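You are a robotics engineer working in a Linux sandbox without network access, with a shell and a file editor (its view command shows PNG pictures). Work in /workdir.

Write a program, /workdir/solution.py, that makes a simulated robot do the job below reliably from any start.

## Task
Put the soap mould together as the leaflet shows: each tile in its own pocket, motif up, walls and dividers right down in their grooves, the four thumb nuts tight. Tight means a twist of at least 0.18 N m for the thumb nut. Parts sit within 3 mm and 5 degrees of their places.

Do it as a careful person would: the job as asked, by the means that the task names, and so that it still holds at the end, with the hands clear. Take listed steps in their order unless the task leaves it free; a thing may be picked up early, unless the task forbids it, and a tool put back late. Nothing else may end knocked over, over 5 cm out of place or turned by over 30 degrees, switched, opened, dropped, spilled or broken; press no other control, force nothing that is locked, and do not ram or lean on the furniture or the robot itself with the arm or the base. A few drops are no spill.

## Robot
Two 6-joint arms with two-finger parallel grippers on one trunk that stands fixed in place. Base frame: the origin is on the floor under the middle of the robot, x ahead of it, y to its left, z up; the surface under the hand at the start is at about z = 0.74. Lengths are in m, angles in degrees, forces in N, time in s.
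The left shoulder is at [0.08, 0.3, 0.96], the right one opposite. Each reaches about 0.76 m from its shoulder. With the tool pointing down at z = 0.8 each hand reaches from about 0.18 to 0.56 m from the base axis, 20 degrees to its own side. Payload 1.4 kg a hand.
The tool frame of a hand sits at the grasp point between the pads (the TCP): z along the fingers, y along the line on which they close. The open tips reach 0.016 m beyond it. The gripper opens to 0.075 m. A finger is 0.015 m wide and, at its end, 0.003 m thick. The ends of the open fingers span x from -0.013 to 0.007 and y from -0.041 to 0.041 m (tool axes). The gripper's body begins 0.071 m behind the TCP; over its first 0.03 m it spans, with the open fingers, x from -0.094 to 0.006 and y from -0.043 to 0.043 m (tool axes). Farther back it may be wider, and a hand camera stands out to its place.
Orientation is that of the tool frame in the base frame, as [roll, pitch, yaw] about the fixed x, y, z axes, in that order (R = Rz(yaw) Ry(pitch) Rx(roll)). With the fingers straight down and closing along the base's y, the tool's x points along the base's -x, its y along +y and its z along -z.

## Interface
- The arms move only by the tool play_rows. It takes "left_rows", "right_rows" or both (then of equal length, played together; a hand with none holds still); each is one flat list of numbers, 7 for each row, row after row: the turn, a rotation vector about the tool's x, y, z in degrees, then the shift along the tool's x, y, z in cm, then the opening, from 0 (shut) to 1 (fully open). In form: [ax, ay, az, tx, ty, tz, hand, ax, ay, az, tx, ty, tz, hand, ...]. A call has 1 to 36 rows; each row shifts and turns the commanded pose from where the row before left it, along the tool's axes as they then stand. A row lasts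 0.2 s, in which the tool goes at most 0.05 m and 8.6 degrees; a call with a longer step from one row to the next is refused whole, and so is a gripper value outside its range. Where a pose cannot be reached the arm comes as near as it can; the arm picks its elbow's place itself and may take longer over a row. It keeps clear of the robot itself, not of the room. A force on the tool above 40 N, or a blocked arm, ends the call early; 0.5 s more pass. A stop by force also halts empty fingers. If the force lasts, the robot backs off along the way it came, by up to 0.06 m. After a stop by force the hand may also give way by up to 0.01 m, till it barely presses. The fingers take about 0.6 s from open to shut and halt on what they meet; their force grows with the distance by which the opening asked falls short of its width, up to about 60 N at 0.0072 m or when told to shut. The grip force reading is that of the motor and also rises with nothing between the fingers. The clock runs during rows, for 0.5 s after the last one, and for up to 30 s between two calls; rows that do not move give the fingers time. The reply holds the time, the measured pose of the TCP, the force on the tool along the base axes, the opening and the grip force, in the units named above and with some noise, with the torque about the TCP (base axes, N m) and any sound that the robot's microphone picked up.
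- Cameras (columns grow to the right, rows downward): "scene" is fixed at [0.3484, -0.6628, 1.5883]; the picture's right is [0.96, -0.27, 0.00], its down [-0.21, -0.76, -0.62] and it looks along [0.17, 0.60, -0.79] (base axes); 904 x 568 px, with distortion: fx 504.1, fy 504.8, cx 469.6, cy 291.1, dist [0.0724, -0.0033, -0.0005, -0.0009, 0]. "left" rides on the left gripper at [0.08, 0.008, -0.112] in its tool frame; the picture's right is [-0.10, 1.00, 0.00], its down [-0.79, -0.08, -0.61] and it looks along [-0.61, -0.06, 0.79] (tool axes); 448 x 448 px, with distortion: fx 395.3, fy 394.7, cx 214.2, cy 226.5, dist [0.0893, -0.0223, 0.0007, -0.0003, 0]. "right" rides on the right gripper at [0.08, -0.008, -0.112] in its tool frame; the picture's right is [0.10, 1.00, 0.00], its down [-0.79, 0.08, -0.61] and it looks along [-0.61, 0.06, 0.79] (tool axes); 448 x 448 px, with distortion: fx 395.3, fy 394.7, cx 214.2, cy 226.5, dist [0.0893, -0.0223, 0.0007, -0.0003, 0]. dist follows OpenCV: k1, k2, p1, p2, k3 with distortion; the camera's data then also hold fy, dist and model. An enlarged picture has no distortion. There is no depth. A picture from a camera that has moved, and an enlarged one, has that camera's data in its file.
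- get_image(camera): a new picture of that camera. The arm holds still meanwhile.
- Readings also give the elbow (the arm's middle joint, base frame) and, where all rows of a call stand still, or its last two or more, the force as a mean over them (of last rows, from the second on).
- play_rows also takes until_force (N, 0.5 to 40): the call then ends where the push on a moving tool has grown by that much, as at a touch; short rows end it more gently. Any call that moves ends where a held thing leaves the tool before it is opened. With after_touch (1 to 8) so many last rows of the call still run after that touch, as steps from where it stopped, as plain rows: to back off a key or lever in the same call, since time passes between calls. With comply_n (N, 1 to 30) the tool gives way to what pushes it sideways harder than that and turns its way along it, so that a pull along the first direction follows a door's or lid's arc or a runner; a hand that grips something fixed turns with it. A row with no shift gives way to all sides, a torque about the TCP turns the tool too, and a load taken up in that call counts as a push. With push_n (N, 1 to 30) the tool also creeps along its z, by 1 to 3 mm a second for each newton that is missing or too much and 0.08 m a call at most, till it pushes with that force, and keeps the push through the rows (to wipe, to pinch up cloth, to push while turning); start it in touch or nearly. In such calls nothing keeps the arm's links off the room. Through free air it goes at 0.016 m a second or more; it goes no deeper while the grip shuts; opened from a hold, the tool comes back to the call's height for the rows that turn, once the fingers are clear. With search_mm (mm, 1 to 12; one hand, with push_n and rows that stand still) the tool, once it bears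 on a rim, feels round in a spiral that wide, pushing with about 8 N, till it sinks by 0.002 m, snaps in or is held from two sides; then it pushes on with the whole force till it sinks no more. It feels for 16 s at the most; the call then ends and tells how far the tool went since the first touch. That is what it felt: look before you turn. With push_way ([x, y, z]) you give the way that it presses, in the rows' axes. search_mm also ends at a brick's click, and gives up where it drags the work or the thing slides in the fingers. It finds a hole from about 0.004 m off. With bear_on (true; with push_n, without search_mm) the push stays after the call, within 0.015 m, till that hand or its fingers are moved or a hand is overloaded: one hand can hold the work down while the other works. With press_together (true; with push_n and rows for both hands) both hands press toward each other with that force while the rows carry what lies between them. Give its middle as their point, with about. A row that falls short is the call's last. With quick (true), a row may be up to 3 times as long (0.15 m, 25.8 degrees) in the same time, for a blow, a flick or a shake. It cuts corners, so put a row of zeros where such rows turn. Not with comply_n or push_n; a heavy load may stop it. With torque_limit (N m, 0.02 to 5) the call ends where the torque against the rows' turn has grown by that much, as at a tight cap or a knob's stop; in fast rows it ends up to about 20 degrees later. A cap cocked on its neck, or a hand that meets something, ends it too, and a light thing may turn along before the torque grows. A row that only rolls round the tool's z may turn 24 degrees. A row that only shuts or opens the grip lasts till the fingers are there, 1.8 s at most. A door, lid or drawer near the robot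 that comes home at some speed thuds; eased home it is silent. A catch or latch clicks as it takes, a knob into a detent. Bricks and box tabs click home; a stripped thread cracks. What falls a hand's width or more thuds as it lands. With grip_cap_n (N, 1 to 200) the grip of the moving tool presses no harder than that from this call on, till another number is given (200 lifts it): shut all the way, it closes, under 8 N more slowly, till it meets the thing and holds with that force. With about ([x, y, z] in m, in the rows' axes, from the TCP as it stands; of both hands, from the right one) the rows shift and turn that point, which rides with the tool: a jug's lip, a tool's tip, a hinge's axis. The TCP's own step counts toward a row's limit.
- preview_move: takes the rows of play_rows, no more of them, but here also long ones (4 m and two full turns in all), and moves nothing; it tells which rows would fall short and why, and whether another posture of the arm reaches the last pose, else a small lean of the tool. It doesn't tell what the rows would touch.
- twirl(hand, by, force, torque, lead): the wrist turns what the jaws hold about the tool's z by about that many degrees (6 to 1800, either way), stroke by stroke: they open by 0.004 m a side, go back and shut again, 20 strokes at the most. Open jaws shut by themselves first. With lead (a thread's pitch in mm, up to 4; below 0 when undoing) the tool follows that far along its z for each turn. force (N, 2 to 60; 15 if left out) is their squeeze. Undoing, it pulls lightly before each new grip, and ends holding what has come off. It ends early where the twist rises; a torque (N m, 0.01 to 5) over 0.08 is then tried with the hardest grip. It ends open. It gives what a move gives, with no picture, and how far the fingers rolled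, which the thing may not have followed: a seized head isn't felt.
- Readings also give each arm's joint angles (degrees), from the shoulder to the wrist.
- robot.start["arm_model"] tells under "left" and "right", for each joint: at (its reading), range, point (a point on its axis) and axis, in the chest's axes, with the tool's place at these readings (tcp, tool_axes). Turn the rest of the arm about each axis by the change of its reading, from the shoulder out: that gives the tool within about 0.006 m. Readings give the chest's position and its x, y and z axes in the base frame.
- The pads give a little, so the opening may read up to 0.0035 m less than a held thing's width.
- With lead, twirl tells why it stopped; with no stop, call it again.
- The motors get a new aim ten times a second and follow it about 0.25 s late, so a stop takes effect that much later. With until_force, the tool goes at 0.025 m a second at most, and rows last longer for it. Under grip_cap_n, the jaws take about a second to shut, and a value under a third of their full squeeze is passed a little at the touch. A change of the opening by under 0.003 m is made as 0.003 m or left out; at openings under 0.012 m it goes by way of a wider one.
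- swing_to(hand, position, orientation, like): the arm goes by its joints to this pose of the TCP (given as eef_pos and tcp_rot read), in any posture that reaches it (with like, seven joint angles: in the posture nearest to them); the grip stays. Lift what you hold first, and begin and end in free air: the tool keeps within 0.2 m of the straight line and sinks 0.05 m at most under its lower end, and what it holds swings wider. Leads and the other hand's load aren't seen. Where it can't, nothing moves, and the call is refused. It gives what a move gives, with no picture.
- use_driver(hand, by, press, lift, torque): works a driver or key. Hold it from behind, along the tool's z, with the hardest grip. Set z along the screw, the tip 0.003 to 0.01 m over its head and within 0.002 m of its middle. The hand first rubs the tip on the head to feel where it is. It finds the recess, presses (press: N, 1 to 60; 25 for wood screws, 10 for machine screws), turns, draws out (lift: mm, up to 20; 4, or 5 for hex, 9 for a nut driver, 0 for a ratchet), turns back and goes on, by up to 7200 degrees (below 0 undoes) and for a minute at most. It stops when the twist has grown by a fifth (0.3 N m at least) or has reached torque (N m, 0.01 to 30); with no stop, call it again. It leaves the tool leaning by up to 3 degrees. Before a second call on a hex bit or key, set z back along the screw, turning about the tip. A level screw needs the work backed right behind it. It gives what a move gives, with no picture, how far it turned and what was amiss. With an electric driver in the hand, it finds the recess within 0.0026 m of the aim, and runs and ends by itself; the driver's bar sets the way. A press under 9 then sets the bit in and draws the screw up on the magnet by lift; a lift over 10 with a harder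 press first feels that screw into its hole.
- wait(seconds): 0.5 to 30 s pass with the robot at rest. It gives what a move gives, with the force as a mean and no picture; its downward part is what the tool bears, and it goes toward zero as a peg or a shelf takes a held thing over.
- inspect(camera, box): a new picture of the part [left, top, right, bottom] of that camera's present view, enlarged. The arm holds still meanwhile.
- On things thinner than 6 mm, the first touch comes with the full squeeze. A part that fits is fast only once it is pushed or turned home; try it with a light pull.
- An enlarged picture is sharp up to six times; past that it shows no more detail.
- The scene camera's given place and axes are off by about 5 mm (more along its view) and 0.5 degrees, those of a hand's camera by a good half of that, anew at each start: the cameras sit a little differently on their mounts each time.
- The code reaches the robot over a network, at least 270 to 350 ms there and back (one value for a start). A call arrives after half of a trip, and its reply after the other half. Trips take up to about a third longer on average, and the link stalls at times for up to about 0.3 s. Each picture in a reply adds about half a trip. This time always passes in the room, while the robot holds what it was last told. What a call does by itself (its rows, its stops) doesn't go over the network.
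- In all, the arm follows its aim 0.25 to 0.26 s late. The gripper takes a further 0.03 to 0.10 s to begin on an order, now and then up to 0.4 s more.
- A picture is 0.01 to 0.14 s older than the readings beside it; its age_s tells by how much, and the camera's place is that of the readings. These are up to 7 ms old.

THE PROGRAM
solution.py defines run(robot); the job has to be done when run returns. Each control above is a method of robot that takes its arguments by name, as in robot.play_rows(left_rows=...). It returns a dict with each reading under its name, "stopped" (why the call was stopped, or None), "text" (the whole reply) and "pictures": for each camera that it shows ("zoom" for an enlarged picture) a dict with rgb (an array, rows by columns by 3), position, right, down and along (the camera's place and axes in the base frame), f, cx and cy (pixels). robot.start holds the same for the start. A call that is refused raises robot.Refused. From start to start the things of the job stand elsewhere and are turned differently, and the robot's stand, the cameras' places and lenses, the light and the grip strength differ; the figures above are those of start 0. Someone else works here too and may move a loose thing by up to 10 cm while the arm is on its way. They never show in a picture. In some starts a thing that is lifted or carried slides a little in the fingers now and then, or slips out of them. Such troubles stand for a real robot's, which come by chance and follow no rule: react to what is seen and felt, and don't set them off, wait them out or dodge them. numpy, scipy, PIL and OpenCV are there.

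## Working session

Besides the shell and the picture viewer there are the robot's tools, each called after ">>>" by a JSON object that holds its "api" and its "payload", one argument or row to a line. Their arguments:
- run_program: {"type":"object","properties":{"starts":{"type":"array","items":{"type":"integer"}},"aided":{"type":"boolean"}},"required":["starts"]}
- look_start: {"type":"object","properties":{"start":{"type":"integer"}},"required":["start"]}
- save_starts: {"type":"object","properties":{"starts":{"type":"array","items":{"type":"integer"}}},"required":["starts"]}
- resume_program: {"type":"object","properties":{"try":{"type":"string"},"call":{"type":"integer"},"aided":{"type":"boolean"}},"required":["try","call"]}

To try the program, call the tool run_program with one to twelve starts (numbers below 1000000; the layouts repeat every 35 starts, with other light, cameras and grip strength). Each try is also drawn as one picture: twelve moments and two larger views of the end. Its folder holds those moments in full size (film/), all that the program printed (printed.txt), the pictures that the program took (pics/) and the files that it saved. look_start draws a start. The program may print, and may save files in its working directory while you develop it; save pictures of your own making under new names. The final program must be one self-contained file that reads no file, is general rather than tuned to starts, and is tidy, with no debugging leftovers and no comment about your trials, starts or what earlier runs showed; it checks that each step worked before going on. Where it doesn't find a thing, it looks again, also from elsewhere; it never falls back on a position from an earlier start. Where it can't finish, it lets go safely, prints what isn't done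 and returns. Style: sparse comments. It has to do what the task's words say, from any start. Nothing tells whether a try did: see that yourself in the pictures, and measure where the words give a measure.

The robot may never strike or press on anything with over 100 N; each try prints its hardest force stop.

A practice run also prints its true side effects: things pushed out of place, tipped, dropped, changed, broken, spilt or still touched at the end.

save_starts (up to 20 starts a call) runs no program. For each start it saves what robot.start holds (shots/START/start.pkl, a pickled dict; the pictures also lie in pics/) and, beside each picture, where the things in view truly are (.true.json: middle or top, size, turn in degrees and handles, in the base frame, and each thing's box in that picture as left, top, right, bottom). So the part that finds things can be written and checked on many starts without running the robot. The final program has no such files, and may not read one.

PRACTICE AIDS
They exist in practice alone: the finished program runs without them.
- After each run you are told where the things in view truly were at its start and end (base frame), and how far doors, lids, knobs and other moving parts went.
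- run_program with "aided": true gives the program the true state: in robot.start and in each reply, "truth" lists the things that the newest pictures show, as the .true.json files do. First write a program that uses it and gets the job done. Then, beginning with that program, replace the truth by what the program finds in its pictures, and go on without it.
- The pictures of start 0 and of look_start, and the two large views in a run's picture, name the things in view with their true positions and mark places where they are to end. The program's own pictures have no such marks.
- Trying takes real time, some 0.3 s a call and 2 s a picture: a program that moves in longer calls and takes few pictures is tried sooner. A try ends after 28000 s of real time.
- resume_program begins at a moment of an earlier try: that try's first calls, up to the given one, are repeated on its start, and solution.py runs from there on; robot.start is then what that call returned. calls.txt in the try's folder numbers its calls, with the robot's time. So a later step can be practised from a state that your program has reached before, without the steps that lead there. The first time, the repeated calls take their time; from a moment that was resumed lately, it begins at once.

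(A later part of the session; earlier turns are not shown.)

```bash
cd /workdir && cat src/80_job.py; cat dev/o.py dev/main.py dev/ed.py
```

```text
# ---------------------------------------------------------------- the job

EASY, AWKWARD = 5, 14


class Job(Hands):
    def goals(self, slot):
        return [self.base.world @ where for where in slot.poses]

    def nearest_first(self, thing):
        return sorted(self.rig.arms, key=lambda arm: np.linalg.norm(thing.world[:3, 3] - arm.foot))

    def anywhere(self, arms, part):
        return lambda spots, yaws: awkwardness(arms, part.kind, spots, yaws, 0.46)

    def relocate(self, part, cost_of, ghosts=(), suits=lambda goal: True):
        """Moves a part to a free place on the table, if there is a way."""
        goals = free_places(part, self.things + list(ghosts), self.outline, cost_of)
        for batch in (goals[:4], goals[4:12], goals[12:]):
            batch = list(filter(suits, batch))
            for arm in self.nearest_first(part) if batch else ():
                way = plan(arm, part, self.things, batch, 0.012)
                if way and way.cost < 2 * AWKWARD:
                    self.pick(way)
                    self.put_down(arm, way.goal)
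                    return True
        return False

    def clear_away(self, parts, ghosts):
        """Moves parts out of the way of these shapes, and if possible also out of the rack's way."""
        lane = complex(*self.rack.world[:2, 3]) - np.linspace(0.05, 0.2, 4)[:, None]
        for part in parts:
            reach = self.anywhere(self.nearest_first(part)[:1], part)
            if not self.relocate(part, lambda spots, yaws: reach(spots, yaws) + 3 * (abs(spots - lane).min(0) < 0.11), ghosts):
                return False
        return True

    def shove(self, thing, cost_of):
        """Slides a thing to a place where it costs less, if there is a way."""
        riders, ways = self.riders(thing), []
        for arm in self.rig.arms:
            for points, hook in contacts(arm, thing, riders):
                if hook or not (riders and ways):
                    way = slide_plan(arm, thing, riders, points, hook, self.things, self.outline, functools.partial(cost_of, arm))
                    ways += [(way[0] + (not hook) * (50 if riders else 15) + 2 * whim(thing), arm, hook, *way[1:])] if way else []
        for _, arm, hook, touch, move, blockers in sorted(ways, key=lambda way: way[0]):
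            ghosts = [Thing(t.kind, between(t.world, move @ t.world, s)) for t in [thing] + riders for s in (0.33, 0.67, 1)]
            if self.clear_away(blockers, ghosts):
                self.slide(arm, thing, touch, move, hook)
                return True
        return False

    def draw_near(self, part):
        """Slides a part that is hard to take, or the rack that it stands in, to a better place, if there is a way."""
        wanted = self.riders(self.rack) if part.parent else [part]
        limit = EASY if part.parent or grounded(part) and stance(part)[1][2] < 0.02 else 3 * AWKWARD
        if all(any((way := plan(arm, t, self.things)) and way.cost < limit for arm in self.nearest_first(t)) for t in wanted):
            return False
        reach = 0.47 if part.parent or grounded(part) else 0.62
        return self.shove(part.chain()[-1], lambda arm, moves, turns: sum(
            awkwardness([arm], t.kind, planar(t.world)[0] + moves, yaw_of(t.world) + turns, reach) for t in wanted))

    def stand_up(self, nut):
        """Sets a nut down more upright than it lies, or at least in the open, if there is a way."""
        now = np.arccos(np.clip(nut.world[2, 2], -1, 1)) / DEG
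        places = free_places(Thing('nut', stance(nut)[0]), self.around(nut), self.outline, self.anywhere(self.rig.arms, nut))[::3]
        for incline in [a for a in (0, 10, 20, 90, 100, 110) if a < now - 25] + [now]:
            goals = [T @ nut_rest(incline * DEG) @ flat(0, 0, 0, spin * DEG) for T in places for spin in range(0, 180, 30 if now > 150 else 180)]
            for arm in self.nearest_first(nut):
                way = goals and plan(arm, nut, self.things, goals, 0.012)
                if way and way.cost < 2 * AWKWARD:
                    self.pick(way)
                    self.put_down(arm, way.goal)
                    return True
        return False

    def return_rack(self):
        while self.rack_home is not None and self.rack in self.things and self.rack.handled < 12:
            off, askew = planar(self.rack.T)[0] - planar(self.rack_home)[0], wrap(yaw_of(self.rack.T) - yaw_of(self.rack_home), np.pi)
            cost_of = lambda arm, moves, turns: (abs(off + moves) / 0.005) ** 2 + ((askew + turns) / (3.2 * DEG)) ** 2
            if cost_of(None, 0, 0) < 40 or not self.shove(self.rack, cost_of):
                return

    def arrange(self):
        """Takes the base to where the arms reach all that is left to do, and moves the nuts that the mould would shut in."""
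        for _ in range(4):
            needs = []
            for slot in [s for s in self.slots if not s.done]:
                sides = {self.nearest_first(t)[0] for t in self.loose() if t.name == slot.name and slot.kind != 'nut'}
                needs.append((slot, {arm: 12 * bool(sides and arm not in sides) for arm in self.rig.arms}))
            target, blockers = base_target(self.base, needs, self.around(self.base, *self.riders(self.base)), self.outline)
            mould = [Thing('base', target)] + [Thing(slot.kind, target @ slot.poses[0]) for slot in self.slots]
            for nut in [t for t in self.loose() if t.kind == 'nut' and t not in blockers]:
                ways = (plan(arm, nut, mould + [t for t in self.loose() if t.kind == 'nut']) for arm in self.nearest_first(nut))
                blockers += [nut] * (not any(way and way.cost < EASY for way in ways))
            if self.clear_away(blockers, [Thing('base', between(self.base.world, target, share)) for share in (0.33, 0.67, 1)]):
                if gap(target, self.base.world)[0] < 1e-6:
                    return
                self.drag_base(target)

    def deliver(self, arm, slots):
        """Puts the part in this hand into one of the slots, or else down on the table."""
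        def easiest(goals):
            poses = np.array(goals).reshape(-1, 4, 4) @ inverse(part.T)
            cost = strain(arm, poses, ENTRY[part.kind] + 0.008, 4 * DEG) + 0.3 * abs(arm.solve(poses) - arm.q).max(1) ** 2
            cost += [max(0.002 - clearance(T, hand_points(arm.width + 0.004), self.around(part), table=False), 0) / 0.0005 for T in poses]
            return (cost + 0.05 * np.arange(len(poses))).argmin() if np.isfinite(cost).any() else None

        part = arm.held
        arm.tries += 1
        options = [(slot, where) for slot in slots if slot.name == part.name for where in slot.poses]
        if options and arm.tries <= 3 and arm.pivoted() < 25 * DEG:
            i = easiest([self.base.world @ where for _, where in options])
            if i is not None:
                return self.place(arm, *options[i])
        for blindly in (False, True)[arm.tries > 5:]:
            part.T = inverse(arm.way.grasp) if blindly else part.T
            lying = Thing(part.kind, pose(arm.way.attitude, part.world[:3, 3]))
            goals = free_places(lying, self.around(part), self.outline, self.anywhere([arm], part))
            i = easiest(goals)
            if i is not None:
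                return self.put_down(arm, goals[i], blindly)
        raise Trouble(f'there is no place for the {part.name}')

    def bring(self, part, slot):
        """Makes a part ready for a slot that it cannot be taken straight to; tells whether there was a way."""
        entry, goals = ENTRY[slot.kind], self.goals(slot)
        if self.draw_near(part):
            return True
        if part.kind == 'nut' and not upright(part):
            return self.stand_up(part)
        ways = [way for way in (plan(arm, part, self.things) for arm in self.rig.arms) if way]
        if upright(part) and 'divider' not in part.kind:
            for arm in self.rig.arms if ways else ():
                suits = lambda goal: (way := plan(arm, part, self.things, goals, entry, at=goal)) and way.cost < AWKWARD - 3
                if plan(arm, part, self.things, goals, entry, offered=True) and self.relocate(part, self.anywhere([arm], part), suits=suits):
                    return True
            return False
        for to_table in (False, True):
            for giver in [way.arm for way in ways]:
                taker = self.rig.other(giver)
                if to_table:
                    standing = Thing(part.kind, shift(0.4, 0, TABLE))
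                    goals = free_places(standing, self.around(part), self.outline, self.anywhere([taker], part))[:6]
                way = goals and handover(giver, taker, part, self.things, goals, entry)
                if way:
                    self.hand_over(*way)
                    return True
        return False

    def fill(self, slots):
        """Takes up a part for one of these slots, or does what is needed before that."""
        pairs = [(slot, part) for slot in slots for part in self.loose() if part.name == slot.name]
        for part in [t for t in self.loose() if t.fallen]:
            self.scrutinise(part)
        strays = [t for t in self.loose() if t.parent is None and not grounded(t)]
        if strays:
            top = max(strays, key=lambda t: stance(t)[0][2, 3])
            if all(part is not top for _, part in pairs):
                if self.relocate(top, self.anywhere(self.nearest_first(top)[:1], top)) or self.draw_near(top):
                    return
            pairs = [(slot, part) for slot, part in pairs if part is top] or pairs
        if not pairs:
            self.search()
            if any(t.name == slot.name for t in self.loose() for slot in slots):
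                return
            raise Trouble(f'the {slots[0].name} is nowhere to be seen')
        best = None
        for rank in (0, 1):
            for slot, part in pairs:
                if upright(part) and not (best and best.cost < EASY):
                    way = plan(self.nearest_first(part)[rank], part, self.things, self.goals(slot), ENTRY[slot.kind])
                    best = way if way and (not best or way.cost < best.cost) else best
        if not best or best.cost > AWKWARD:
            pairs.sort(key=lambda pair: np.linalg.norm(pair[1].world[:3, 3] - self.nearest_first(pair[1])[0].foot))
            if any(self.bring(part, slot) for slot, part in pairs):
                return
            if not best:
                self.arranged = None
                raise Trouble(f'no hand can bring the {pairs[0][1].name} to its place')
        elif (best.cost > EASY or best.part.parent) and self.draw_near(best.part):
            return
        self.pick(best)

    def adopt(self):
        """Counts parts that turn out to lie in their places."""
        for slot, part in itertools.product(self.due(), self.loose()):
            for where in slot.poses:
                if not slot.part and part.parent is None and part.name == slot.name:
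                    aside, low, _ = self.misfit(part, where)
                    if self.seated(part, where) or part.kind == 'nut' and upright(part) and aside < 0.009 and low < 0.006:
                        self.fix(part, slot, where)

    def advance(self):
        """Does the next thing that is due, and tells whether there was any."""
        self.adopt()
        due, holding = self.due(), [arm for arm in self.rig.arms if arm.held]
        if not due:
            return False
        if self.base not in self.things:
            self.search()
            if self.base not in self.things:
                raise Trouble('the base is nowhere to be seen')
        elif holding:
            self.deliver(holding[0], [slot for slot in due if not slot.part])
        elif self.arranged is None or gap(self.arranged, self.base.world)[0] > 0.03:
            self.arrange()
            self.arranged = self.base.world
        elif any(slot.part for slot in due):
            self.tighten(next(slot for slot in due if slot.part))
        else:
            if all(t.parent is self.base for t in self.parts if 'divider' in t.kind):
                self.return_rack()
            self.fill(due)
        return True

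    def recover(self, looking=True):
        """Gets the hands clear after a trouble, and looks at what has changed."""
        rig = self.rig
        for arm in rig.arms:
            part = arm.held
            if part and (arm.opening < 0.6 * arm.width or part.parent is not arm.tool):
                arm.held = None
                if part.parent is arm.tool:
                    self.lose(part)
            if not arm.held and arm.asked == 0 and arm.opening > 0.002:
                rig.grip({arm: arm.opening + 0.008})
            if not arm.held and arm.tool.T[2, 3] < TABLE + 0.15 and self.alarm is None:
                self.alarm = arm.tool.T[:3, 3]
        if apart(rig.left.body(), rig.right.body()) < 0.03:
            self.withdraw([arm for arm in rig.arms if not arm.held])
        for arm in sorted(rig.arms, key=lambda arm: bool(arm.held)):
            if arm.tool.T[2, 3] < TABLE + 0.15:
                self.rise(arm, HOVER + (ENTRY[arm.held.kind] if arm.held else 0))
            if rig.other(arm).held and not arm.held:
                self.park(arm)
        if looking and self.outline is None:
            self.prepare()
        elif looking and self.alarm is not None:
            self.search()

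    def finish(self, troubled):
        """Puts down what is still held, and takes the hands away."""
        for _ in range(8):
            try:
                if troubled:
                    self.recover(looking=False)
                for arm in sorted(self.rig.arms, key=lambda arm: not arm.held):
                    if arm.held:
                        self.deliver(arm, [])
                    self.park(arm)
                return
            except Exception as trouble:
                print('Trouble:', trouble)
                troubled = True

    def work(self):
        troubled, troubles = True, []
        for _ in range(300):
            try:
                if troubled:
                    self.recover()
                    troubled = False
                if not self.advance():
                    break
            except Exception as trouble:
                print('Trouble:', trouble)
                progress = sum(slot.done for slot in self.slots)
                troubled, troubles = True, [past for past in troubles if past[0] == progress] + [(progress, str(trouble))]
                if len(troubles) > 20 or troubles.count(troubles[-1]) > (3 if 'nowhere' in str(trouble) else 7):
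                    break
        self.finish(troubled)
        left = [slot.name + ' is not ' + ('tight' if slot.part else 'in its place') for slot in self.slots if not slot.done]
        print('Not done: ' + '; '.join(left) if left else 'The mould is put together.')


def run(robot):
    Job(robot).work()
DBG['limit']=7000
# ======== dev main
import resource, sys, builtins
DBG['quiet']=('examine','find_mount')
def xy(T): return '(%.3f,%.3f,%.3f,%.0f)'%(T[0,3],T[1,3],T[2,3],yaw_of(T)/DEG)
def show(a):
    if isinstance(a,Arm): return a.name
    if isinstance(a,Thing): return a.name+xy(a.world)
    if isinstance(a,Slot): return 'slot '+a.name
    if isinstance(a,Plan): return f'{a.arm.name} {show(a.part)} cost {a.cost:.1f} lean {a.lean/DEG:.0f} tilt {np.arccos(-a.grasp[2,2])/DEG:.0f} at {a.grasp[0,3]*1e3:.0f} open {a.opening*1e3:.0f}'
    if isinstance(a,np.ndarray) and a.shape==(4,4): return xy(a)
    return ''
def logged(name):
    f=getattr(Job,name)
    def g(self,*a,**k):
        say('>',name,*map(show,a))
        try: return f(self,*a,**k)
        except Trouble as e:
            if not hasattr(e,'told'): e.told=1; say('!! in',name,e)
            raise
    setattr(Job,name,g)
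for _n in 'spot_base calibrate search pick put_down hand_over place tighten slide drag_base arrange recover lose return_rack bring stand_up scrutinise draw_near'.split(): logged(_n)
_misfit=Job.misfit
def misfit(self,part,where):
    m=_misfit(self,part,where); s='misfit %s'%tw(inverse(self.base.world@where)@part.world).round(1)
    if s!=DBG.get('last') and m[0]<0.03: say('  ',s,'xy %.1f z %.1f..%.1f'%tuple(np.array(m)*1e3))
    DBG['last']=s; return m
Job.misfit=misfit
_search=Job.search
def search(self,*a,**k):
    before=set(self.things); _search(self,*a,**k); say('  found',*[show(t) for t in self.things if t not in before],'LOST',[t.name for t in self.lost()])
Job.search=search
_advance=Job.advance
class Stop(BaseException): pass
def advance(self):
    checkpoint(self)
    if DBG.get('until') and DBG['until'](self) or time.time()-DBG['t0']>DBG.get('limit',1e9): raise Stop
    return _advance(self)
Job.advance=advance
def run(robot):
    robot=Tap(robot); job=resume(robot) or Job(robot)
    try: job.work()
    except Stop: say('stop')
    except Exception: traceback.print_exc(file=sys.stdout)
    say('END',sum(s.done for s in job.slots),'done; MB',resource.getrusage(0).ru_maxrss//1024,'cpu %.0f'%time.process_time())
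    print(' '*2100+'.')
def print(*a,**k):
    if len(a)==2 and isinstance(a[1],Exception) and not isinstance(a[1],Trouble): builtins.print('CRASH',traceback.format_exc())
    builtins.print(*a,**k)
def sub(f,a,b):
    import glob
    f=glob.glob(f'/workdir/src/{f}*')[0] if '/' not in f else f
    s=open(f).read(); assert s.count(a)==1,(f,a[:60],s.count(a)); open(f,'w').write(s.replace(a,b))
```

```bash
cd /workdir && cat src/20_vision.py; sed -n 1,80p src/50_find.py
```

```text
# ---------------------------------------------------------------- fitting shapes to pictures

# Sections of a finger: height, back and front along the tool's x, and thickness, in mm.
FINGER = np.array([(15.5, -5, 6.5, 2.4), (8, -12, 6.5, 3.8), (0, -20, 6.5, 5.3), (-13, -33, 6.5, 8), (-22, -44, 6.5, 12),
                   (-37, -66, 6.5, 19), (-47, -96, 6.5, 26), (-60, -96, 6.5, 28)]) * MM
DIRECTIONS = 12


def corners(box):
    return np.array(list(itertools.product(*box)))


class View:
    """A picture, the frame of the camera that took it, and what hides the scene in it."""

    def __init__(self, picture, camera, screens=(), doubt=spread(1.3, 0.22)):
        self.rgb, self.camera, self.screens = picture['rgb'], camera, [DECK, *screens]
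        self.f = np.array([picture['f'], picture.get('fy', picture['f'])])
        self.centre = np.array([picture['cx'], picture['cy']])
        self.dist = picture.get('dist')
        self.size = np.array(self.rgb.shape[1::-1])
        self.free = np.ones(self.rgb.shape[:2], np.uint8)
        tone = cv2.GaussianBlur(100 * np.log(self.rgb + np.float32(60)), (0, 0), 0.8)
        self.slopes = [cv2.Sobel(tone, cv2.CV_32F, *d, scale=16).astype(np.int16) for d in ((1, 0), (0, 1))]
        self.doubt = doubt

    def frozen(self):
        self.camera = Node(self.camera.world)
        return self

    def pixels(self, X):
        x = X[..., :2] / np.maximum(X[..., 2:], 1e-3)
        if self.dist is not None:
            k1, k2, p1, p2 = self.dist[:4]
            r = np.minimum((x * x).sum(-1, keepdims=True), 2.0)
            x = x * (1 + k1 * r + k2 * r * r + 2 * x @ np.array([[p2], [p1]])) + r * (p2, p1)
        return x * self.f + self.centre

    def project(self, points):
        return self.pixels(apply(inverse(self.camera.world), points))

    def rays(self, uv):
        X = np.concatenate([(uv - self.centre) / self.f, 0 * uv[..., :1] + 1], -1)
        for _ in range(4):
            X[..., :2] += (uv - self.pixels(X)) / self.f
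        return X @ self.camera.world[:3, :3].T

    def on_plane(self, uv, height):
        rays, eye = self.rays(uv), self.camera.world[:3, 3]
        return eye[:2] + rays[..., :2] * (height - eye[2]) / np.minimum(rays[..., 2:], -1e-3)

    def nearest(self, uv):
        """The rows and columns of the pixels nearest to these points."""
        return tuple(np.moveaxis(np.clip(np.round(uv), 0, self.size - 1).astype(int), -1, 0)[::-1])

    def inside(self, uv, border=3):
        return ((uv > border) & (uv < self.size - 1 - border)).all(-1) & (self.free[self.nearest(uv)] > 0)

    def lines(self):
        """The ends of the picture's straight edges."""
        finder = cv2.createLineSegmentDetector(cv2.LSD_REFINE_STD)
        found = [finder.detect(cv2.sqrt(self.rgb[..., c] * np.float32(255)).astype(np.uint8))[0] for c in (0, 1)]
        ends = np.vstack([np.zeros((0, 1, 4))] + [f for f in found if f is not None]).reshape(-1, 2, 2)
        return ends[self.inside(ends.mean(1)) & (np.linalg.norm(ends[:, 0] - ends[:, 1], axis=1) > 12)]

    def trace(self, chains, blur):
        """How much of an edge the picture shows along each chain of points, and the share of the chain that is in view."""
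        uv = self.project(chains)
        seen, way, (v, u) = self.inside(uv[:, :-1]), np.diff(uv, axis=1), self.nearest(uv[:, :-1])
        layer = np.round(np.arctan2(way[..., 0], -way[..., 1]) / np.pi * DIRECTIONS).astype(int) % DIRECTIONS
        return (self.edge_maps(blur)[layer, v + 1, u + 1] * seen).mean(1) / 50, seen.mean(1)

    def mask_gripper(self, opening, margin=1.2 * MM):
        hulls = [corners([(-0.096, -0.001), (-0.06, 0.06), (-0.085, -0.059)])]
        for side in (1, -1):
            rings = [[(x, side * (opening / 2 + y), z) for x in (back, front) for y in (0, thick)]
                     for z, back, front, thick in FINGER]
            hulls += [np.array(a + b) for a, b in zip(rings, rings[1:])]
        for hull in hulls:
            uv = self.pixels(apply(inverse(self.camera.T), hull))
            cv2.fillConvexPoly(self.free, cv2.convexHull(np.clip(uv, -9999, 9999).astype(np.int32)), 0)
        size = 2 * int(margin / 0.14 * self.f[0]) + 3
        self.free = cv2.erode(self.free, np.ones((size, size), np.uint8))
        return self

    @functools.lru_cache(maxsize=14)
    def edge_maps(self, blur):
        """How much of an edge there is near each pixel (in hundredths), for each direction, less the local average."""
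        gx, gy = (g / np.float32(128) for g in self.slopes)
        xx, yy, xy = (np.einsum('ijk,ijk->ij', a, b) for a, b in ((gx, gx), (gy, gy), (gx, gy)))
        strength = np.sqrt(xx + yy)
        bins = (np.arctan2(2 * xy, xx - yy) * (DIRECTIONS / 2 / np.pi)) % DIRECTIONS
        ridge = np.maximum(strength - cv2.blur(strength, (7, 7)), 0)
        ridge *= self.free / (ridge + 1.5) * (100 * math.hypot(blur, 0.8))
        maps = np.zeros((DIRECTIONS, *(self.size[::-1] + 2)), np.int16)
        for k in range(DIRECTIONS):
            layer = ridge * np.clip(abs(abs(bins - k) - DIRECTIONS / 2) - (DIRECTIONS / 2 - 1.4), 0, 1)
            maps[k, 1:-1, 1:-1] = cv2.GaussianBlur(layer, (0, 0), blur) - cv2.blur(layer, (25, 25))
        return np.clip(maps, -127, 127).astype(np.int8)


class Edges:
    """The points on some things' edges that a view should show."""

    def __init__(self, view, things, others, spacing):
        self.view = view
        eye, to_camera = view.camera.world[:3, 3], inverse(view.camera.world)
        solids = [(inverse(t.world), t.shape) for t in {*things, *others, *view.screens}]
        rows, owner = [np.zeros((0, 7))], []
        for k, thing in enumerate(things):
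            W = thing.world
            local_eye = apply(inverse(W), eye)
            S = thing.shape.samples(local_eye)
            X = apply(to_camera @ W, S[:, :3])
            sight = unit(local_eye - S[:, :3])
            scale = view.f[0] / np.maximum(X[:, 2], 1e-3)
            across = np.cross(S[:, 3:6], sight)
            along = np.linalg.norm(across, axis=1) * scale
            facing = np.c_[(S[:, 6:9] * sight).sum(1), (S[:, 9:12] * sight).sum(1)]
            keep = (X[:, 2] > 0.03) & (S[:, 16] < S[:, 17] * along / spacing) & (S[:, 15] * along > 1.2)
            keep &= (facing.max(1) > -0.1) & view.inside(view.pixels(X))
            S, facing, scale = S[keep], facing[keep], scale[keep]
            faint = ((facing > 0) & (facing * S[:, 12:14] * scale[:, None] < 3) & (S[:, 12:14] < 0.09)).any(1)
            faint |= (facing.min(1) > 0) & ('divider' in thing.kind)
            probe = apply(W, S[:, :3] + 0.25 * MM * (S[:, 6:9] + S[:, 9:12]))
            seen = probe[:, 2] > TABLE - 0.02
            for to_local, solid in solids:
                local, origin = apply(to_local, probe), apply(to_local, eye)
                near = np.flatnonzero(seen & blocked(origin, local, solid.hull))
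                seen[near[blocked(origin, local[near], solid.boxes)]] = False
            weight = S[:, 14] * np.where(faint, 0.25, 1)
            rows.append(np.c_[S[:, :6], weight][seen])
            owner += [k] * int(seen.sum())
        rows = np.vstack(rows)
        self.things, self.owner = things, np.array(owner, int)
        self.local, self.tangent, self.weight = rows[:, :3], rows[:, 3:6], rows[:, 6]

    def locate(self, priors):
        """Their pixels, their normals in the picture, and how the pixels move with the free frames."""
        view, C = self.view, self.view.camera.world
        W = np.array([t.world for t in self.things])[self.owner]
        X = np.einsum('nij,nj->ni', W[:, :3, :3], self.local) + W[:, :3, 3]
        Xc = apply(inverse(C), X)
        self.uv = view.pixels(Xc)
        lens = np.zeros((len(X), 2, 3))
        lens[:, 0, 0] = lens[:, 1, 1] = 1
        lens[:, :, 2] = -Xc[:, :2] / Xc[:, 2:]
        lens = (lens * (view.f[0] / Xc[:, 2, None, None])) @ C[:3, :3].T
        t = unit(np.einsum('nij,njk,nk->ni', lens, W[:, :3, :3], self.tangent))
        self.normal = np.c_[-t[:, 1], t[:, 0]]
        blocks = []
        for node, root in priors.items():
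            sign = np.array([node in t.chain() for t in self.things])[self.owner] - 1.0 * (node in view.camera.chain())
            N = node.world
            motion = np.concatenate([lens, np.cross((X - N[:3, 3])[:, None], lens)], 2)
            blocks.append(sign[:, None, None] * (motion @ (np.kron(np.eye(2), N[:3, :3]) @ root)))
        self.jacobian = np.concatenate(blocks, 2) if blocks else np.zeros((len(X), 2, 0))
        return self

    def score(self, steps, blur):
        maps = self.view.edge_maps(blur)
        pick = slice(None, None, 1 + len(self.uv) * len(steps) // 1000000)
        layer = np.round(np.arctan2(self.normal[pick, 1], self.normal[pick, 0]) / np.pi * DIRECTIONS).astype(int)
        J, steps = self.jacobian[pick].astype(np.float32), steps.astype(np.float32)
        u, v = (np.clip(self.uv[pick, i, None].astype(np.float32) + 1.5 + J[:, i] @ steps.T, 0, self.view.size[i] + 1)
                .astype(np.int32) for i in (0, 1))
        return (self.weight[pick] * pick.step / 100).astype(np.float32) @ maps[layer[:, None] % DIRECTIONS, v, u]

    def measure(self, reach):
        """The offset of the picture's edge from each point along its normal, and how clear that edge is."""
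        s = np.arange(-reach - 1, reach + 1.1, 0.5)
        grid = (self.uv[:, None] + self.normal[:, None] * s[:, None]).astype(np.float32)
        gx, gy = (cv2.remap(g, grid[..., 0], grid[..., 1], cv2.INTER_CUBIC) / 128 for g in self.view.slopes)
        nx, ny = self.normal.T[:, :, None, None]
        across, along = (np.linalg.norm(g, axis=2) for g in (gx * nx + gy * ny, gy * nx - gx * ny))
        a, b, c = across[:, :-2], across[:, 1:-1], across[:, 2:]
        clear = np.clip(b - 1.5 * along[:, 1:-1] - 0.5 * across.min(1, keepdims=True), 0, None)
        clear = clear / (clear + 2.5) * ((b >= a) & (b > c))
        i = np.arange(len(b)), (clear * np.exp(-0.5 * (s[1:-1] / reach) ** 2 * 2)).argmax(1)
        self.offset = s[1:-1][i[1]] + 0.25 * np.clip((a[i] - c[i]) / np.minimum(a[i] - 2 * b[i] + c[i], -1e-6), -2, 2)
        self.clear = clear[i] * self.view.inside(self.uv + self.normal * self.offset[:, None], 2)
        return self


class Fit:
    """Moves the frames in priors (frame: spread, or a root of its covariance) so that the things match the views."""

    def __init__(self, views, things, priors, others=(), spacing=5.0):
        self.views, self.things, self.others, self.spacing = views, list(things), list(others), spacing
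        self.priors = {n: np.diag(p)[:, p > 0] if p.ndim == 1 else p for n, p in priors.items()}
        ends = np.cumsum([0] + [p.shape[1] for p in self.priors.values()])
        self.slices = {n: slice(a, b) for n, a, b in zip(self.priors, ends, ends[1:])}
        self.start = {n: n.T.copy() for n in self.priors}
        self.x = np.zeros(ends[-1])
        self.covariance = np.eye(len(self.x))
        self.edges = []

    def put(self, x):
        self.x = x
        for node, root in self.priors.items():
            node.T = self.start[node] @ from_twist(root @ x[self.slices[node]])

    def undo(self):
        self.put(0 * self.x)

    def collect(self, things=None, views=None):
        edges = [Edges(view, things or self.things, self.things + self.others, self.spacing) for view in views or self.views]
        self.edges = [e for e in edges if len(e.owner)]

    def search(self, nodes=None, things=None, count=4000):
        """Tries poses from all over the prior, and closes in on the best of them."""
        nodes = nodes or list(self.priors)
        self.collect(things, [view for view in self.views if {*nodes} & {*view.camera.chain()}] if len(nodes) == 1 else None)
        if not self.edges:
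            return self
        free = np.zeros(len(self.x), bool)
        for node in nodes:
            free[self.slices[node]] = True
        J = np.vstack([e.locate(self.priors).jacobian.reshape(-1, len(free)) for e in self.edges])[:, free]
        power, axes = np.linalg.eigh(2 * J.T @ J / len(J))
        reach = np.sqrt(np.maximum(power, 1e-9))
        tries = RNG.normal(size=(count, free.sum())) * 1.2 @ axes.T - self.x[free]
        tries[0] = 0
        for blur, keep in ((4.0, 60), (4.0, 40), (2.0, 25), (2.0, 15), (1.0, 8), (1.0, 1))[2 * (reach.max() < 5):]:
            steps = np.zeros((len(tries), len(free)))
            steps[:, free] = tries
            value = sum(e.score(steps, blur) for e in self.edges) - 0.5 * ((self.x + steps) ** 2).sum(1)
            best, open_ = [], np.ones(len(tries), bool)
            while open_.any() and len(best) < keep:
                best.append(tries[np.where(open_, value, -np.inf).argmax()])
                open_ &= np.linalg.norm((tries - best[-1]) @ axes * reach, axis=1) > 0.5 * blur
            jitter = RNG.normal(size=(len(best), 1500 // len(best), free.sum())) * np.minimum(0.45 * blur / reach, 0.6)
            jitter[:, 0] = 0
            tries = (np.array(best)[:, None] + jitter @ axes.T).reshape(-1, free.sum())
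        x = self.x.copy()
        x[free] += best[0]
        self.put(x)
        return self

    def refine(self, reaches=(3.0, 2.0, 1.5)):
        self.collect()
        for reach in reaches if self.edges else ():
            J = np.vstack([np.einsum('ni,nik->nk', e.locate(self.priors).normal, e.jacobian) for e in self.edges])
            offset = np.concatenate([e.measure(reach).offset for e in self.edges])
            trust = np.concatenate([e.weight * e.clear for e in self.edges]) / 0.6 ** 2
            step = np.zeros(len(self.x))
            for _ in range(4):
                w = trust / (1 + ((offset - J @ step) / (0.35 * reach)) ** 2) ** 2
                H = J.T @ (J * w[:, None]) + np.eye(len(step))
                step = np.linalg.solve(H, J.T @ (w * offset) - self.x)
            self.covariance = np.linalg.inv(H)
            self.put(self.x + step)
        for e in self.edges:
            e.locate({}).measure(1.5)
        return self

    def support(self, *things):
        """The share of the expected edge points (of these things) that the pictures bear out, and their number."""
        found = total = 0.0
        for e in self.edges:
            w = e.weight * np.array([not things or t in things for t in e.things])[e.owner]
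            found += w @ (np.minimum(e.clear / 0.4, 1) * np.exp(-0.5 * (e.offset / 0.8) ** 2))
            total += w.sum()
        return found / max(total, 1e-9), total

    def error(self, node):
        root, s = self.priors[node], self.slices[node]
        return root @ self.covariance[s, s] @ root.T


# ---------------------------------------------------------------- finding things anywhere on the table

# Logarithms of red and of blue over green.
WOOD, DARK_WOOD, WHITE = [(0.11, -0.22)], [(0.32, -0.3)], [(0, -0.02)]
COLOURS = {'base': WOOD, 'long wall': WOOD, 'end wall': WOOD, 'long divider': WHITE, 'cross divider': WHITE,
           'bar': DARK_WOOD, 'rack': DARK_WOOD, 'nut': [(0.24, -0.76)], 'stripe': [(0.75, 0)],
           'tile': [(0.21, 0.07), (0.2, 0.39), (-0.34, 0.25), (-0.74, 0.02), (0.03, -0.45), (0.37, -0.53)]}
SLOT_PLAY = spread((3, 0.7, 0), (3, 0, 0))
HUES = {'pink': -15, 'orange': 29, 'yellow': 56, 'teal': 179, 'blue': 208, 'purple': 265}


def likeness(rgb, kind):
    """How well pixels match the colour of a kind of thing, paler or deeper as the light may make it."""
    tone, palest, match = np.log(rgb + np.float32(8)), np.interp(rgb.max(-1), (200, 255), (0.75, 0.45)), 0
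    chroma = tone[..., ::2] - tone[..., 1:2]
    for wanted in np.array(COLOURS[kind], np.float32):
        depth = np.clip(chroma @ wanted / (wanted @ wanted), palest, 1.5)
        miss = ((chroma - depth[..., None] * wanted) ** 2).sum(-1) / (0.2 if kind == 'nut' else 0.1) ** 2
        match = np.maximum(match, 1 / (1 + miss) ** 2)
    return np.where(rgb.min(-1) > 225, np.maximum(match, 0.4), match) * (rgb.max(-1) > 35)


def brass(view):
    """The middles of the patches that have the nuts' colour."""
    _, _, stats, middles = cv2.connectedComponentsWithStats((likeness(cv2.blur(view.rgb, (3, 3)), 'nut') > 0.3) * view.free)
    return middles[1:][stats[1:, 4] > 20]


class Face:
    """The outline of a part's face and points inside it, in the frame at its middle."""

    def __init__(self, kind, a, b):
        if kind == 'nut':
            self.outline = np.array([(a / 2 * np.cos(k), b / 2 * np.sin(k)) for k in np.arange(21) * np.pi / 10])
        else:
            ring = rectangle(a, b)
            self.outline = np.vstack([np.linspace(p, q, int(np.hypot(*np.subtract(p, q)) ** 0.5 * 30) + 2)[:-1]
                                      for p, q in zip(ring, ring[1:] + ring[:1])] + ring[:1])
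        self.kind, self.inner = kind, self.outline[::2] * (0.94 if kind == 'base' else 0.65)

    def rate(self, view, frames, blur=2.0):
        """How much of the outline and colour the picture shows at each of these frames, and the share of it that is in view."""
        placed = lambda points: points @ np.swapaxes(frames[:, :3, :2], 1, 2) + frames[:, None, :3, 3]
        edge, share = view.trace(placed(self.outline), blur)
        uv = view.project(placed(self.inner))
        seen = view.inside(uv)
        colour = (likeness(view.rgb[view.nearest(uv)], self.kind) * seen).sum(1) / np.maximum(seen.sum(1), 1)
        return np.array([edge * colour, share]) * (((view.camera.world - frames)[:, :3, 3] * frames[:, :3, 2]).sum(1) > 0)


class Rest(Face):
    """A way in which a part can lie level, by the turn that takes it there and its height over the table."""

    def __init__(self, kind, angles=(0, 0, 0), height=0.0):
        R, size = turn(np.array(angles) * DEG), SHAPES[kind].size
        self.size = abs(R) @ size
        self.top = TABLE + height + self.size[2]
        self.T = pose(R, -UP * self.size[2] / 2 - R[:, 2] * size[2] / 2)
        super().__init__(kind, *self.size[:2])

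    def guesses(self, view):
        """Frames of the top face that would explain something in the picture."""
        if self.kind == 'nut':
            spots = (view.on_plane(brass(view), self.top - 0.002)[:, None] + grid(*[(-0.004, 0.004)] * 2, step=0.002)).reshape(-1, 2) @ (1, 1j)
            ways = 1 + 0 * spots
        else:
            ends = view.on_plane(np.vstack([view.lines, view.lines[:, ::-1]]), self.top) @ (1, 1j)
            length, rows = abs(ends[:, 1] - ends[:, 0]), []
            for (a, b), across in ((self.size[:2], 1), (self.size[1::-1], 1j)):
                k = (length > 0.2 * a) & (length < a + 0.008) & (a > 0.03)
                along = (ends[k, 1] - ends[k, 0]) / length[k]
                rows += [(ends[k, 0] + along * complex(a, side * b) / 2, along * across) for side in (1, -1)]
            spots, ways = np.concatenate(rows, 1)
        k = (spots.real > 0.17) & (np.hypot(spots.real - 0.06, abs(spots.imag) - 0.3) < 0.88)
        level = lambda z, height: np.c_[z.real, z.imag, height + 0 * z.real]
        return frames_of(level(ways[k], 0), level(1j * ways[k], 0), level(spots[k], self.top))


def frames_of(x, y, origins):
    frames = np.tile(np.eye(4), (len(x), 1, 1))
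```

```bash
cd /workdir && sed -n 1,260p src/40_plan.py
```

```text
# ---------------------------------------------------------------- planning

def grid(*ranges, step):
    axes = [np.linspace(a, b, int(np.ceil((b - a) / step)) + 1) for a, b in ranges]
    return np.array(list(itertools.product(*axes)))


def hull_points(box, step, margin):
    points = grid(*box, step=step)
    points = points[(abs(points[:, :, None] - np.array(box)) < 1e-9).any((1, 2))]
    return np.c_[points, np.full(len(points), margin)]


def gripper_points():
    """Points on a finger and on the rest of the hand, each with the room that it needs."""
    finger = []
    for z in np.r_[15.5:0:-3, -2:-61:-5.5] * MM:
        back, front, thick = (np.interp(-z, -FINGER[:, 0], FINGER[:, i]) for i in (1, 2, 3))
        room = np.interp(z, (-0.04, 0, 0.012), (0.003, 0.001, 0.0005))
        finger += [(x, y, z, room) for x, y in grid((back, front), (0, thick), step=0.0065) if y in (0, thick) or x in (back, front)]
    body = [hull_points([(-0.095, 0.006), (-0.048, 0.048), (-0.1, -0.06)], 0.014, 0.008),
            hull_points([(0.073, 0.097), (-0.02, 0.02), (-0.133, -0.109)], 0.013, 0.008),
            [(x, 0, -0.132, 0.012) for x in (0.0, 0.02, 0.04, 0.06)],
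            [(-0.044, 0, z, 0.045) for z in (-0.12, -0.15, -0.18, -0.21)]]
    return np.array(finger), np.vstack(body)


FINGER_POINTS, BODY_POINTS = gripper_points()
OUTER_POINTS = BODY_POINTS[(abs(BODY_POINTS[:, 1]) > 0.047) | (BODY_POINTS[:, 0] > 0.09) | (BODY_POINTS[:, 3] > 0.01)].astype(np.float32)
PART_POINTS = {kind: hull_points(s.hull[0], 0.007 if kind != 'base' else 0.02, 0) for kind, s in SHAPES.items() if s.size.any()}
LIMB_POINTS = {kind: np.vstack([hull_points(box, 0.035, 0)[:, :3] for box in SHAPES[kind].boxes])
               for kind in ('upper arm', 'forearm', 'wrist', 'hand', 'finger')}


def hand_points(opening, held=None):
    finger = FINGER_POINTS + (0, opening / 2, 0, 0)
    clouds = [finger, finger * (1, -1, 1, 1), BODY_POINTS]
    if held:
        clouds.append(np.c_[apply(held.T, PART_POINTS[held.kind][:, :3]), PART_POINTS[held.kind][:, 3]])
    return np.vstack(clouds)


def box_distance(points, boxes):
    d = np.maximum(boxes[:, :, 0] - points[:, None], points[:, None] - boxes[:, :, 1])
    return (np.linalg.norm(np.maximum(d, 0), axis=2) + np.minimum(d.max(2), 0)).min(1)


def clearance(T, cloud, things, enough=0.012, table=True):
    """The least room to spare between the points of a cloud at this pose and the things, and the table and the robot's deck."""
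    points, need = apply(T, cloud[:, :3]), cloud[:, 3]
    least = min(enough, (points[:, 2] - need).min() - TABLE) if table else enough
    low, high = (points - need[:, None]).min(0), (points + need[:, None]).max(0)
    for thing in [DECK] * table + things:
        W, hull = thing.world, thing.shape.hull
        middle, half = apply(W, hull[0].mean(1)), abs(W[:3, :3]) @ np.ptp(hull[0], axis=1) / 2
        if np.maximum(low - middle - half, middle - half - high).max() < least:
            local = (points - W[:3, 3]) @ W[:3, :3]
            near = box_distance(local, hull) - need < least
            if near.any():
                least = min(least, (box_distance(local[near], thing.shape.boxes) - need[near]).min())
    return least


def apart(some, others):
    """The least room between the limbs of two arms."""
    return min(box_distance(apply(inverse(b.world) @ a.world, LIMB_POINTS[a.kind]), b.shape.boxes).min() for a in some for b in others)


def in_sight(eye, points, things):
    hidden = [blocked(apply(inverse(t.world), eye), apply(inverse(t.world), points), t.shape.boxes) for t in [DECK, *things]]
    return ~np.any(hidden, 0)


def viewpoints(arm, target, distances, slopes=(25, 85), count=3000):
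    """Postures from which the hand's camera sees the target over the fingers, with the directions that it looks in."""
    azimuth, slope, roll = RNG.uniform((-np.pi, slopes[0] * DEG, -np.pi), (np.pi, slopes[1] * DEG, np.pi), (count, 3)).T
    ways = np.c_[np.cos(azimuth) * np.cos(slope), np.sin(azimuth) * np.cos(slope), -np.sin(slope)]
    level = unit(np.cross(ways, UP))
    right = level * np.cos(roll)[:, None] + np.cross(ways, level) * np.sin(roll)[:, None]
    C = np.tile(np.eye(4), (count, 1, 1))
    C[:, :3] = np.stack([right, np.cross(ways, right), ways, target - ways * RNG.uniform(*distances, (count, 1))], -1)
    poses = C @ pose(turn((-0.2, 0, 0))) @ inverse(arm.camera.T)
    postures = arm.solve(poses)
    good = (arm.ease(postures) > 4 * DEG) & (poses[:, 0, 3] > 0.22) & (poses[:, 2, 2] < -0.3)
    return postures[good], ways[good]


def overlooks(arm, targets, distances):
    """Postures for looking at any of the targets from well above everything."""
    postures = viewpoints(arm, RNG.choice(targets, 12000), distances, (40, 88), 12000)[0]
    poses = arm.truly(postures)
    extremes = poses @ np.array([(0, 0, 0.016, 1), (0.1, 0, -0.11, 1), (-0.096, 0, -0.047, 1), (-0.044, 0, -0.2, 1)]).T
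    x, y, z = np.moveaxis(extremes[:, :3], 1, 0)
    return postures[(z.min(1) > TABLE + 0.135) & (x.max(1) < 0.64) & (abs(y * arm.side - 0.21).max(1) < 0.38) & (poses[:, 0, 3] > 0.24)]


CELLS = grid((0.2, 0.9), (-0.66, 0.66), (TABLE + 0.01,) * 2, step=0.03)
CELLS = CELLS[np.hypot(CELLS[:, 0] - 0.06, abs(CELLS[:, 1]) - 0.3) < 0.85]


def coverage(cameras):
    """How well each hand camera's pose sees each cell of the table."""
    rows = []
    for C in cameras:
        x, y, z = apply(inverse(C), CELLS).T
        inside = (abs(x) < 0.5 * z) & (y > -0.52 * z) & (y < z * np.where(abs(x) < 0.2 * z, 0.3, -0.12))
        sight = C[:3, 3] - CELLS
        rows.append(np.minimum(0.4 * sight[:, 2] / (sight ** 2).sum(1), 1) * inside * in_sight(C[:3, 3], CELLS, []))
    return np.array(rows).reshape(-1, len(CELLS))


def lifted(arm, q, height, aside=0j):
    """A posture with the tool at least that high and that far aside, leaning outwards as far as the reach asks for."""
    T = arm.truly(q)
    if T[2, 3] >= height and not aside:
        return q
    T[:3, 3] += aside.real, aside.imag, max(height - T[2, 3], 0)
    across = np.cross(unit((T[:3, 3] - arm.foot) * (1, 1, 0)), UP)
    leans = np.r_[0:60:3, -3:-30:-3] * DEG
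    postures = arm.solve([about(T[:3, 3], across * lean) @ T for lean in leans])
    return postures[(np.minimum(arm.ease(postures), min(arm.ease(q), 3 * DEG)) - 0.02 * abs(leans)).argmax()]


def lookout(arm, T):
    """A pose near this one that the arm reaches, and from which the robot's deck does not hide what is under the hand."""
    spot, out = np.r_[T[0, 3] - 0.03, T[1, 3], TABLE], unit((T[:3, 3] - arm.foot) * (1, 1, 0))
    leans = [np.array([0, a, 0]) for a in range(0, 31, 5)] + [np.cross(out, UP) * a for a in (2, 4, 7, 10)]
    poses = np.array([about(T[:3, 3], lean * DEG) @ T for lean in sorted(leans, key=np.linalg.norm)])
    for pose_, ease in zip(poses, arm.ease(arm.solve(poses))):
        if ease > 0 and in_sight((pose_ @ arm.camera.T)[:3, 3], spot[None], [])[0]:
            return pose_
    return T


def route(arm, goal, things):
    """Postures that lead to the goal over everything; what is carried stays low, if need be by a detour."""
    cloud, ends = hand_points(max(arm.asked, arm.opening), arm.held), arm.truly(np.array([arm.q, goal]))
    rooms, best = [clearance(T, cloud, things) for T in ends], (np.inf, None)
    detours = np.r_[0, np.outer((0.05, 0.1), np.exp(1j * np.pi / 4 * np.arange(8))).ravel()[:16 * bool(arm.held)]]
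    for height, aside in itertools.product((0.05, 0.065, 0.08, 0.1, 0.125, 0.15, 0.18, 0.21, 0.25), detours):
        cost = least = height + 0.25 * abs(aside)
        if least < best[0]:
            up, down = (lifted(arm, q, TABLE + height) for q in (arm.q, goal))
            middle = lifted(arm, (up + down) / 2, 0, aside)
            x, y = arm.truly(middle)[:2, 3]
            if aside and (arm.ease(middle) < 0 or not 0.24 < x < 0.6 or abs(y) > 0.52):
                continue
            way = [arm.q, up, middle, down, goal]
            fine = [np.linspace(a, b, int(abs(b - a) @ (0.5, 0.5, 0.4, 0.3, 0.3, 0.2) / 0.012) + 2) for a, b in zip(way, way[1:])]
            for T in RNG.permutation(arm.truly(np.vstack(fine))):
                wanted = min(0.015, *(room + 0.25 * gap(T, end)[0] - 0.002 for room, end in zip(rooms, ends)))
                cost = max(cost, least + (20 if arm.held else 80) * (wanted - clearance(T, cloud, things, 0.015)))
                if cost > best[0]:
                    break
            else:
                best = cost, [q for q, last in zip(way[1:], way) if abs(q - last).max() > 1e-6]
    return best[1]


# ---------------------------------------------------------------- taking parts and giving them to their places

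# For each kind: the fingertips' height over its underside, their places along it, and how far the tool may lean across it.
GRIPS = {'tile': (7, (0, 8, 16), 0), 'long wall': (29, (0, 14, 45, 60), 24), 'end wall': (31, (0, 15, 30), 20),
         'long divider': (33, (0, 14, 45), 4), 'cross divider': (33, (18, 32, 45), 4), 'bar': (2, (0, 15, 30, 50), 0),
         'nut': (3.2, (0,), 0)}
# How far a part travels straight down into its place.
ENTRY = {'tile': 0.0054, 'long wall': 0.071, 'end wall': 0.05, 'long divider': 0.05, 'cross divider': 0.05, 'bar': 0.021,
         'nut': 0.0046}
HOVER = 0.03
TIPS = corners([(-0.005, 0.0065), (-0.0024, 0.0024), (0.0155, 0.0155)])


def tip_pose(yaw, tilt, point, depth=0.0):
    """The tool's pose with the fingers, that far up from their tips, over a point and their lowest corner at its height."""
    T = downward(yaw, tilt)
    T[:3, 3] = np.array(point) - np.r_[apply(T, TIPS.mean(0) - UP * depth)[:2], apply(T, TIPS)[:, 2].min()]
    return T


def nut_rest(incline):
    """A nut's pose over the origin when its axis leans by this angle."""
    T = pose(turn((incline, 0, 0)))
    return inverse(stance(Thing('nut', T))[0]) @ T


def stance(thing):
    """The frame under the middle of a thing as it lies, and its size in that frame."""
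    W, size = thing.world, thing.shape.size
    if thing.kind == 'nut':
        heights = W[2, 3] + W[2, 2] * NUT_RIMS[:, 1] + np.outer((-1, 1), NUT_RIMS[:, 0]) * np.hypot(*W[2, :2])
        return flat(*apply(W, NUT_HEAD)[:2], heights.min(), yaw_of(W)), np.r_[size[:2], np.ptp(heights)]
    up = 1 if abs(W[2, 1]) > abs(W[2, 2]) * (2.1 if 'divider' in thing.kind else 1) else 2
    z = W[:3, up] * np.sign(W[2, up])
    return pose(np.c_[W[:3, 0], np.cross(z, W[:3, 0]), z], apply(W, UP * size[2] / 2) - z * size[up] / 2), size[[0, 3 - up, up]]


def upright(thing):
    return thing.world[2, 2] > (0.43 if 'divider' in thing.kind else 0.71)


def propped(thing):
    """Whether a plate stands on its edge and leans on something."""
    return thing.parent is None and not grounded(thing) and stance(thing)[1][2] > 0.03


@functools.lru_cache(maxsize=None)
def grasps_of(kind, height, fallen):
    """Poses of the tool in the frame under a part, and how bad each is."""
    ends = np.arange(SHAPES[kind].size[0] / 2 / MM - 5, GRIPS[kind][1][-1] + 5, -12)[:3 * (fallen and kind != 'nut')]
    places = sorted({side * place for place in (*GRIPS[kind][1], *ends) for side in (1, -1)})
    yaws, tilts = (0, 180), range(-25, 46, 5)
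    if kind == 'nut':
        yaws, tilts = (range(0, 360, 30), range(-40, 46, 5)) if fallen else (range(0, 360, 20), range(-15, 36, 10))
    options = list(itertools.product(yaws, tilts, places))
    depth, scale = 0.006 * (kind == 'nut'), 8 if kind == 'tile' else 25
    poses = [tip_pose(yaw * DEG, tilt * DEG, (place * MM, 0, height * MM), depth) for yaw, tilt, place in options]
    return np.array(poses), np.array([((tilt - 5) / 20) ** 2 + (place / scale) ** 2 for _, tilt, place in options])


def off_deck(poses, margin):
    """Whether the hand stays that far from the front of the robot's deck at these poses."""
    front, top = apply(DECK.world, DECK.shape.boxes[0, :, 1])[::2]
    good = np.ones(poses.shape[:-2], bool)
    near = poses[..., 0, 3] < front + 0.24
    x, z = np.moveaxis(poses[near][:, ::2, :3].astype(np.float32) @ OUTER_POINTS[:, :3].T + poses[near][:, ::2, 3:], 1, 0)
    good[near] = (np.maximum(x - front, z - top) - OUTER_POINTS[:, 3]).min(1, initial=1) > margin
    return good


def strain(arm, poses, rise, slack=0.0):
    """How awkward it is for the arm to be at these poses and that much above them."""
    q = arm.solve(np.array([poses, raised(poses, rise)]))
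    ease = arm.ease(q).min(0)
    good = (ease > -slack) & off_deck(poses, -0.1 * slack) & off_deck(arm.forward(q[0]), -0.004 - 0.1 * slack)
    stretch = np.maximum(STRAIGHTEST + 14 * DEG - q[..., 2].min(0), 0) / (4.5 * DEG)
    return np.where(good, (np.maximum(20 * DEG - ease, 0) / (10 * DEG)) ** 2 + stretch ** 2 + ((q[0, ..., 4] - np.pi / 2) / 0.9) ** 2, np.inf)


def whim(part, count=None):
    """Random costs that vary the ways to handle a part after several attempts."""
    return RNG.random(count) * np.clip(part.handled - 2, 0, 4)


def leaning(W, grasps, lean):
    """Grasps turned about a part's length, round a point near the fingertips."""
    turned = pose(turn((lean, 0, 0))) @ grasps
    turned[..., 3] += (grasps - turned) @ (0, 0, 0.007, 1)
    return W @ turned


class Plan:
    def __init__(self, arm, part, attitude, grasp, lean, width, opening, goal, least, cost):
        self.arm, self.part, self.attitude, self.grasp, self.lean = arm, part, attitude, grasp, lean
        self.width, self.opening, self.goal, self.least, self.cost = width, opening, goal, least, cost

    def pick(self):
        return leaning(self.part.world, self.grasp, self.lean)


def plans(arm, part, things, goals=None, entry=0.0, at=None, offered=False):
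```

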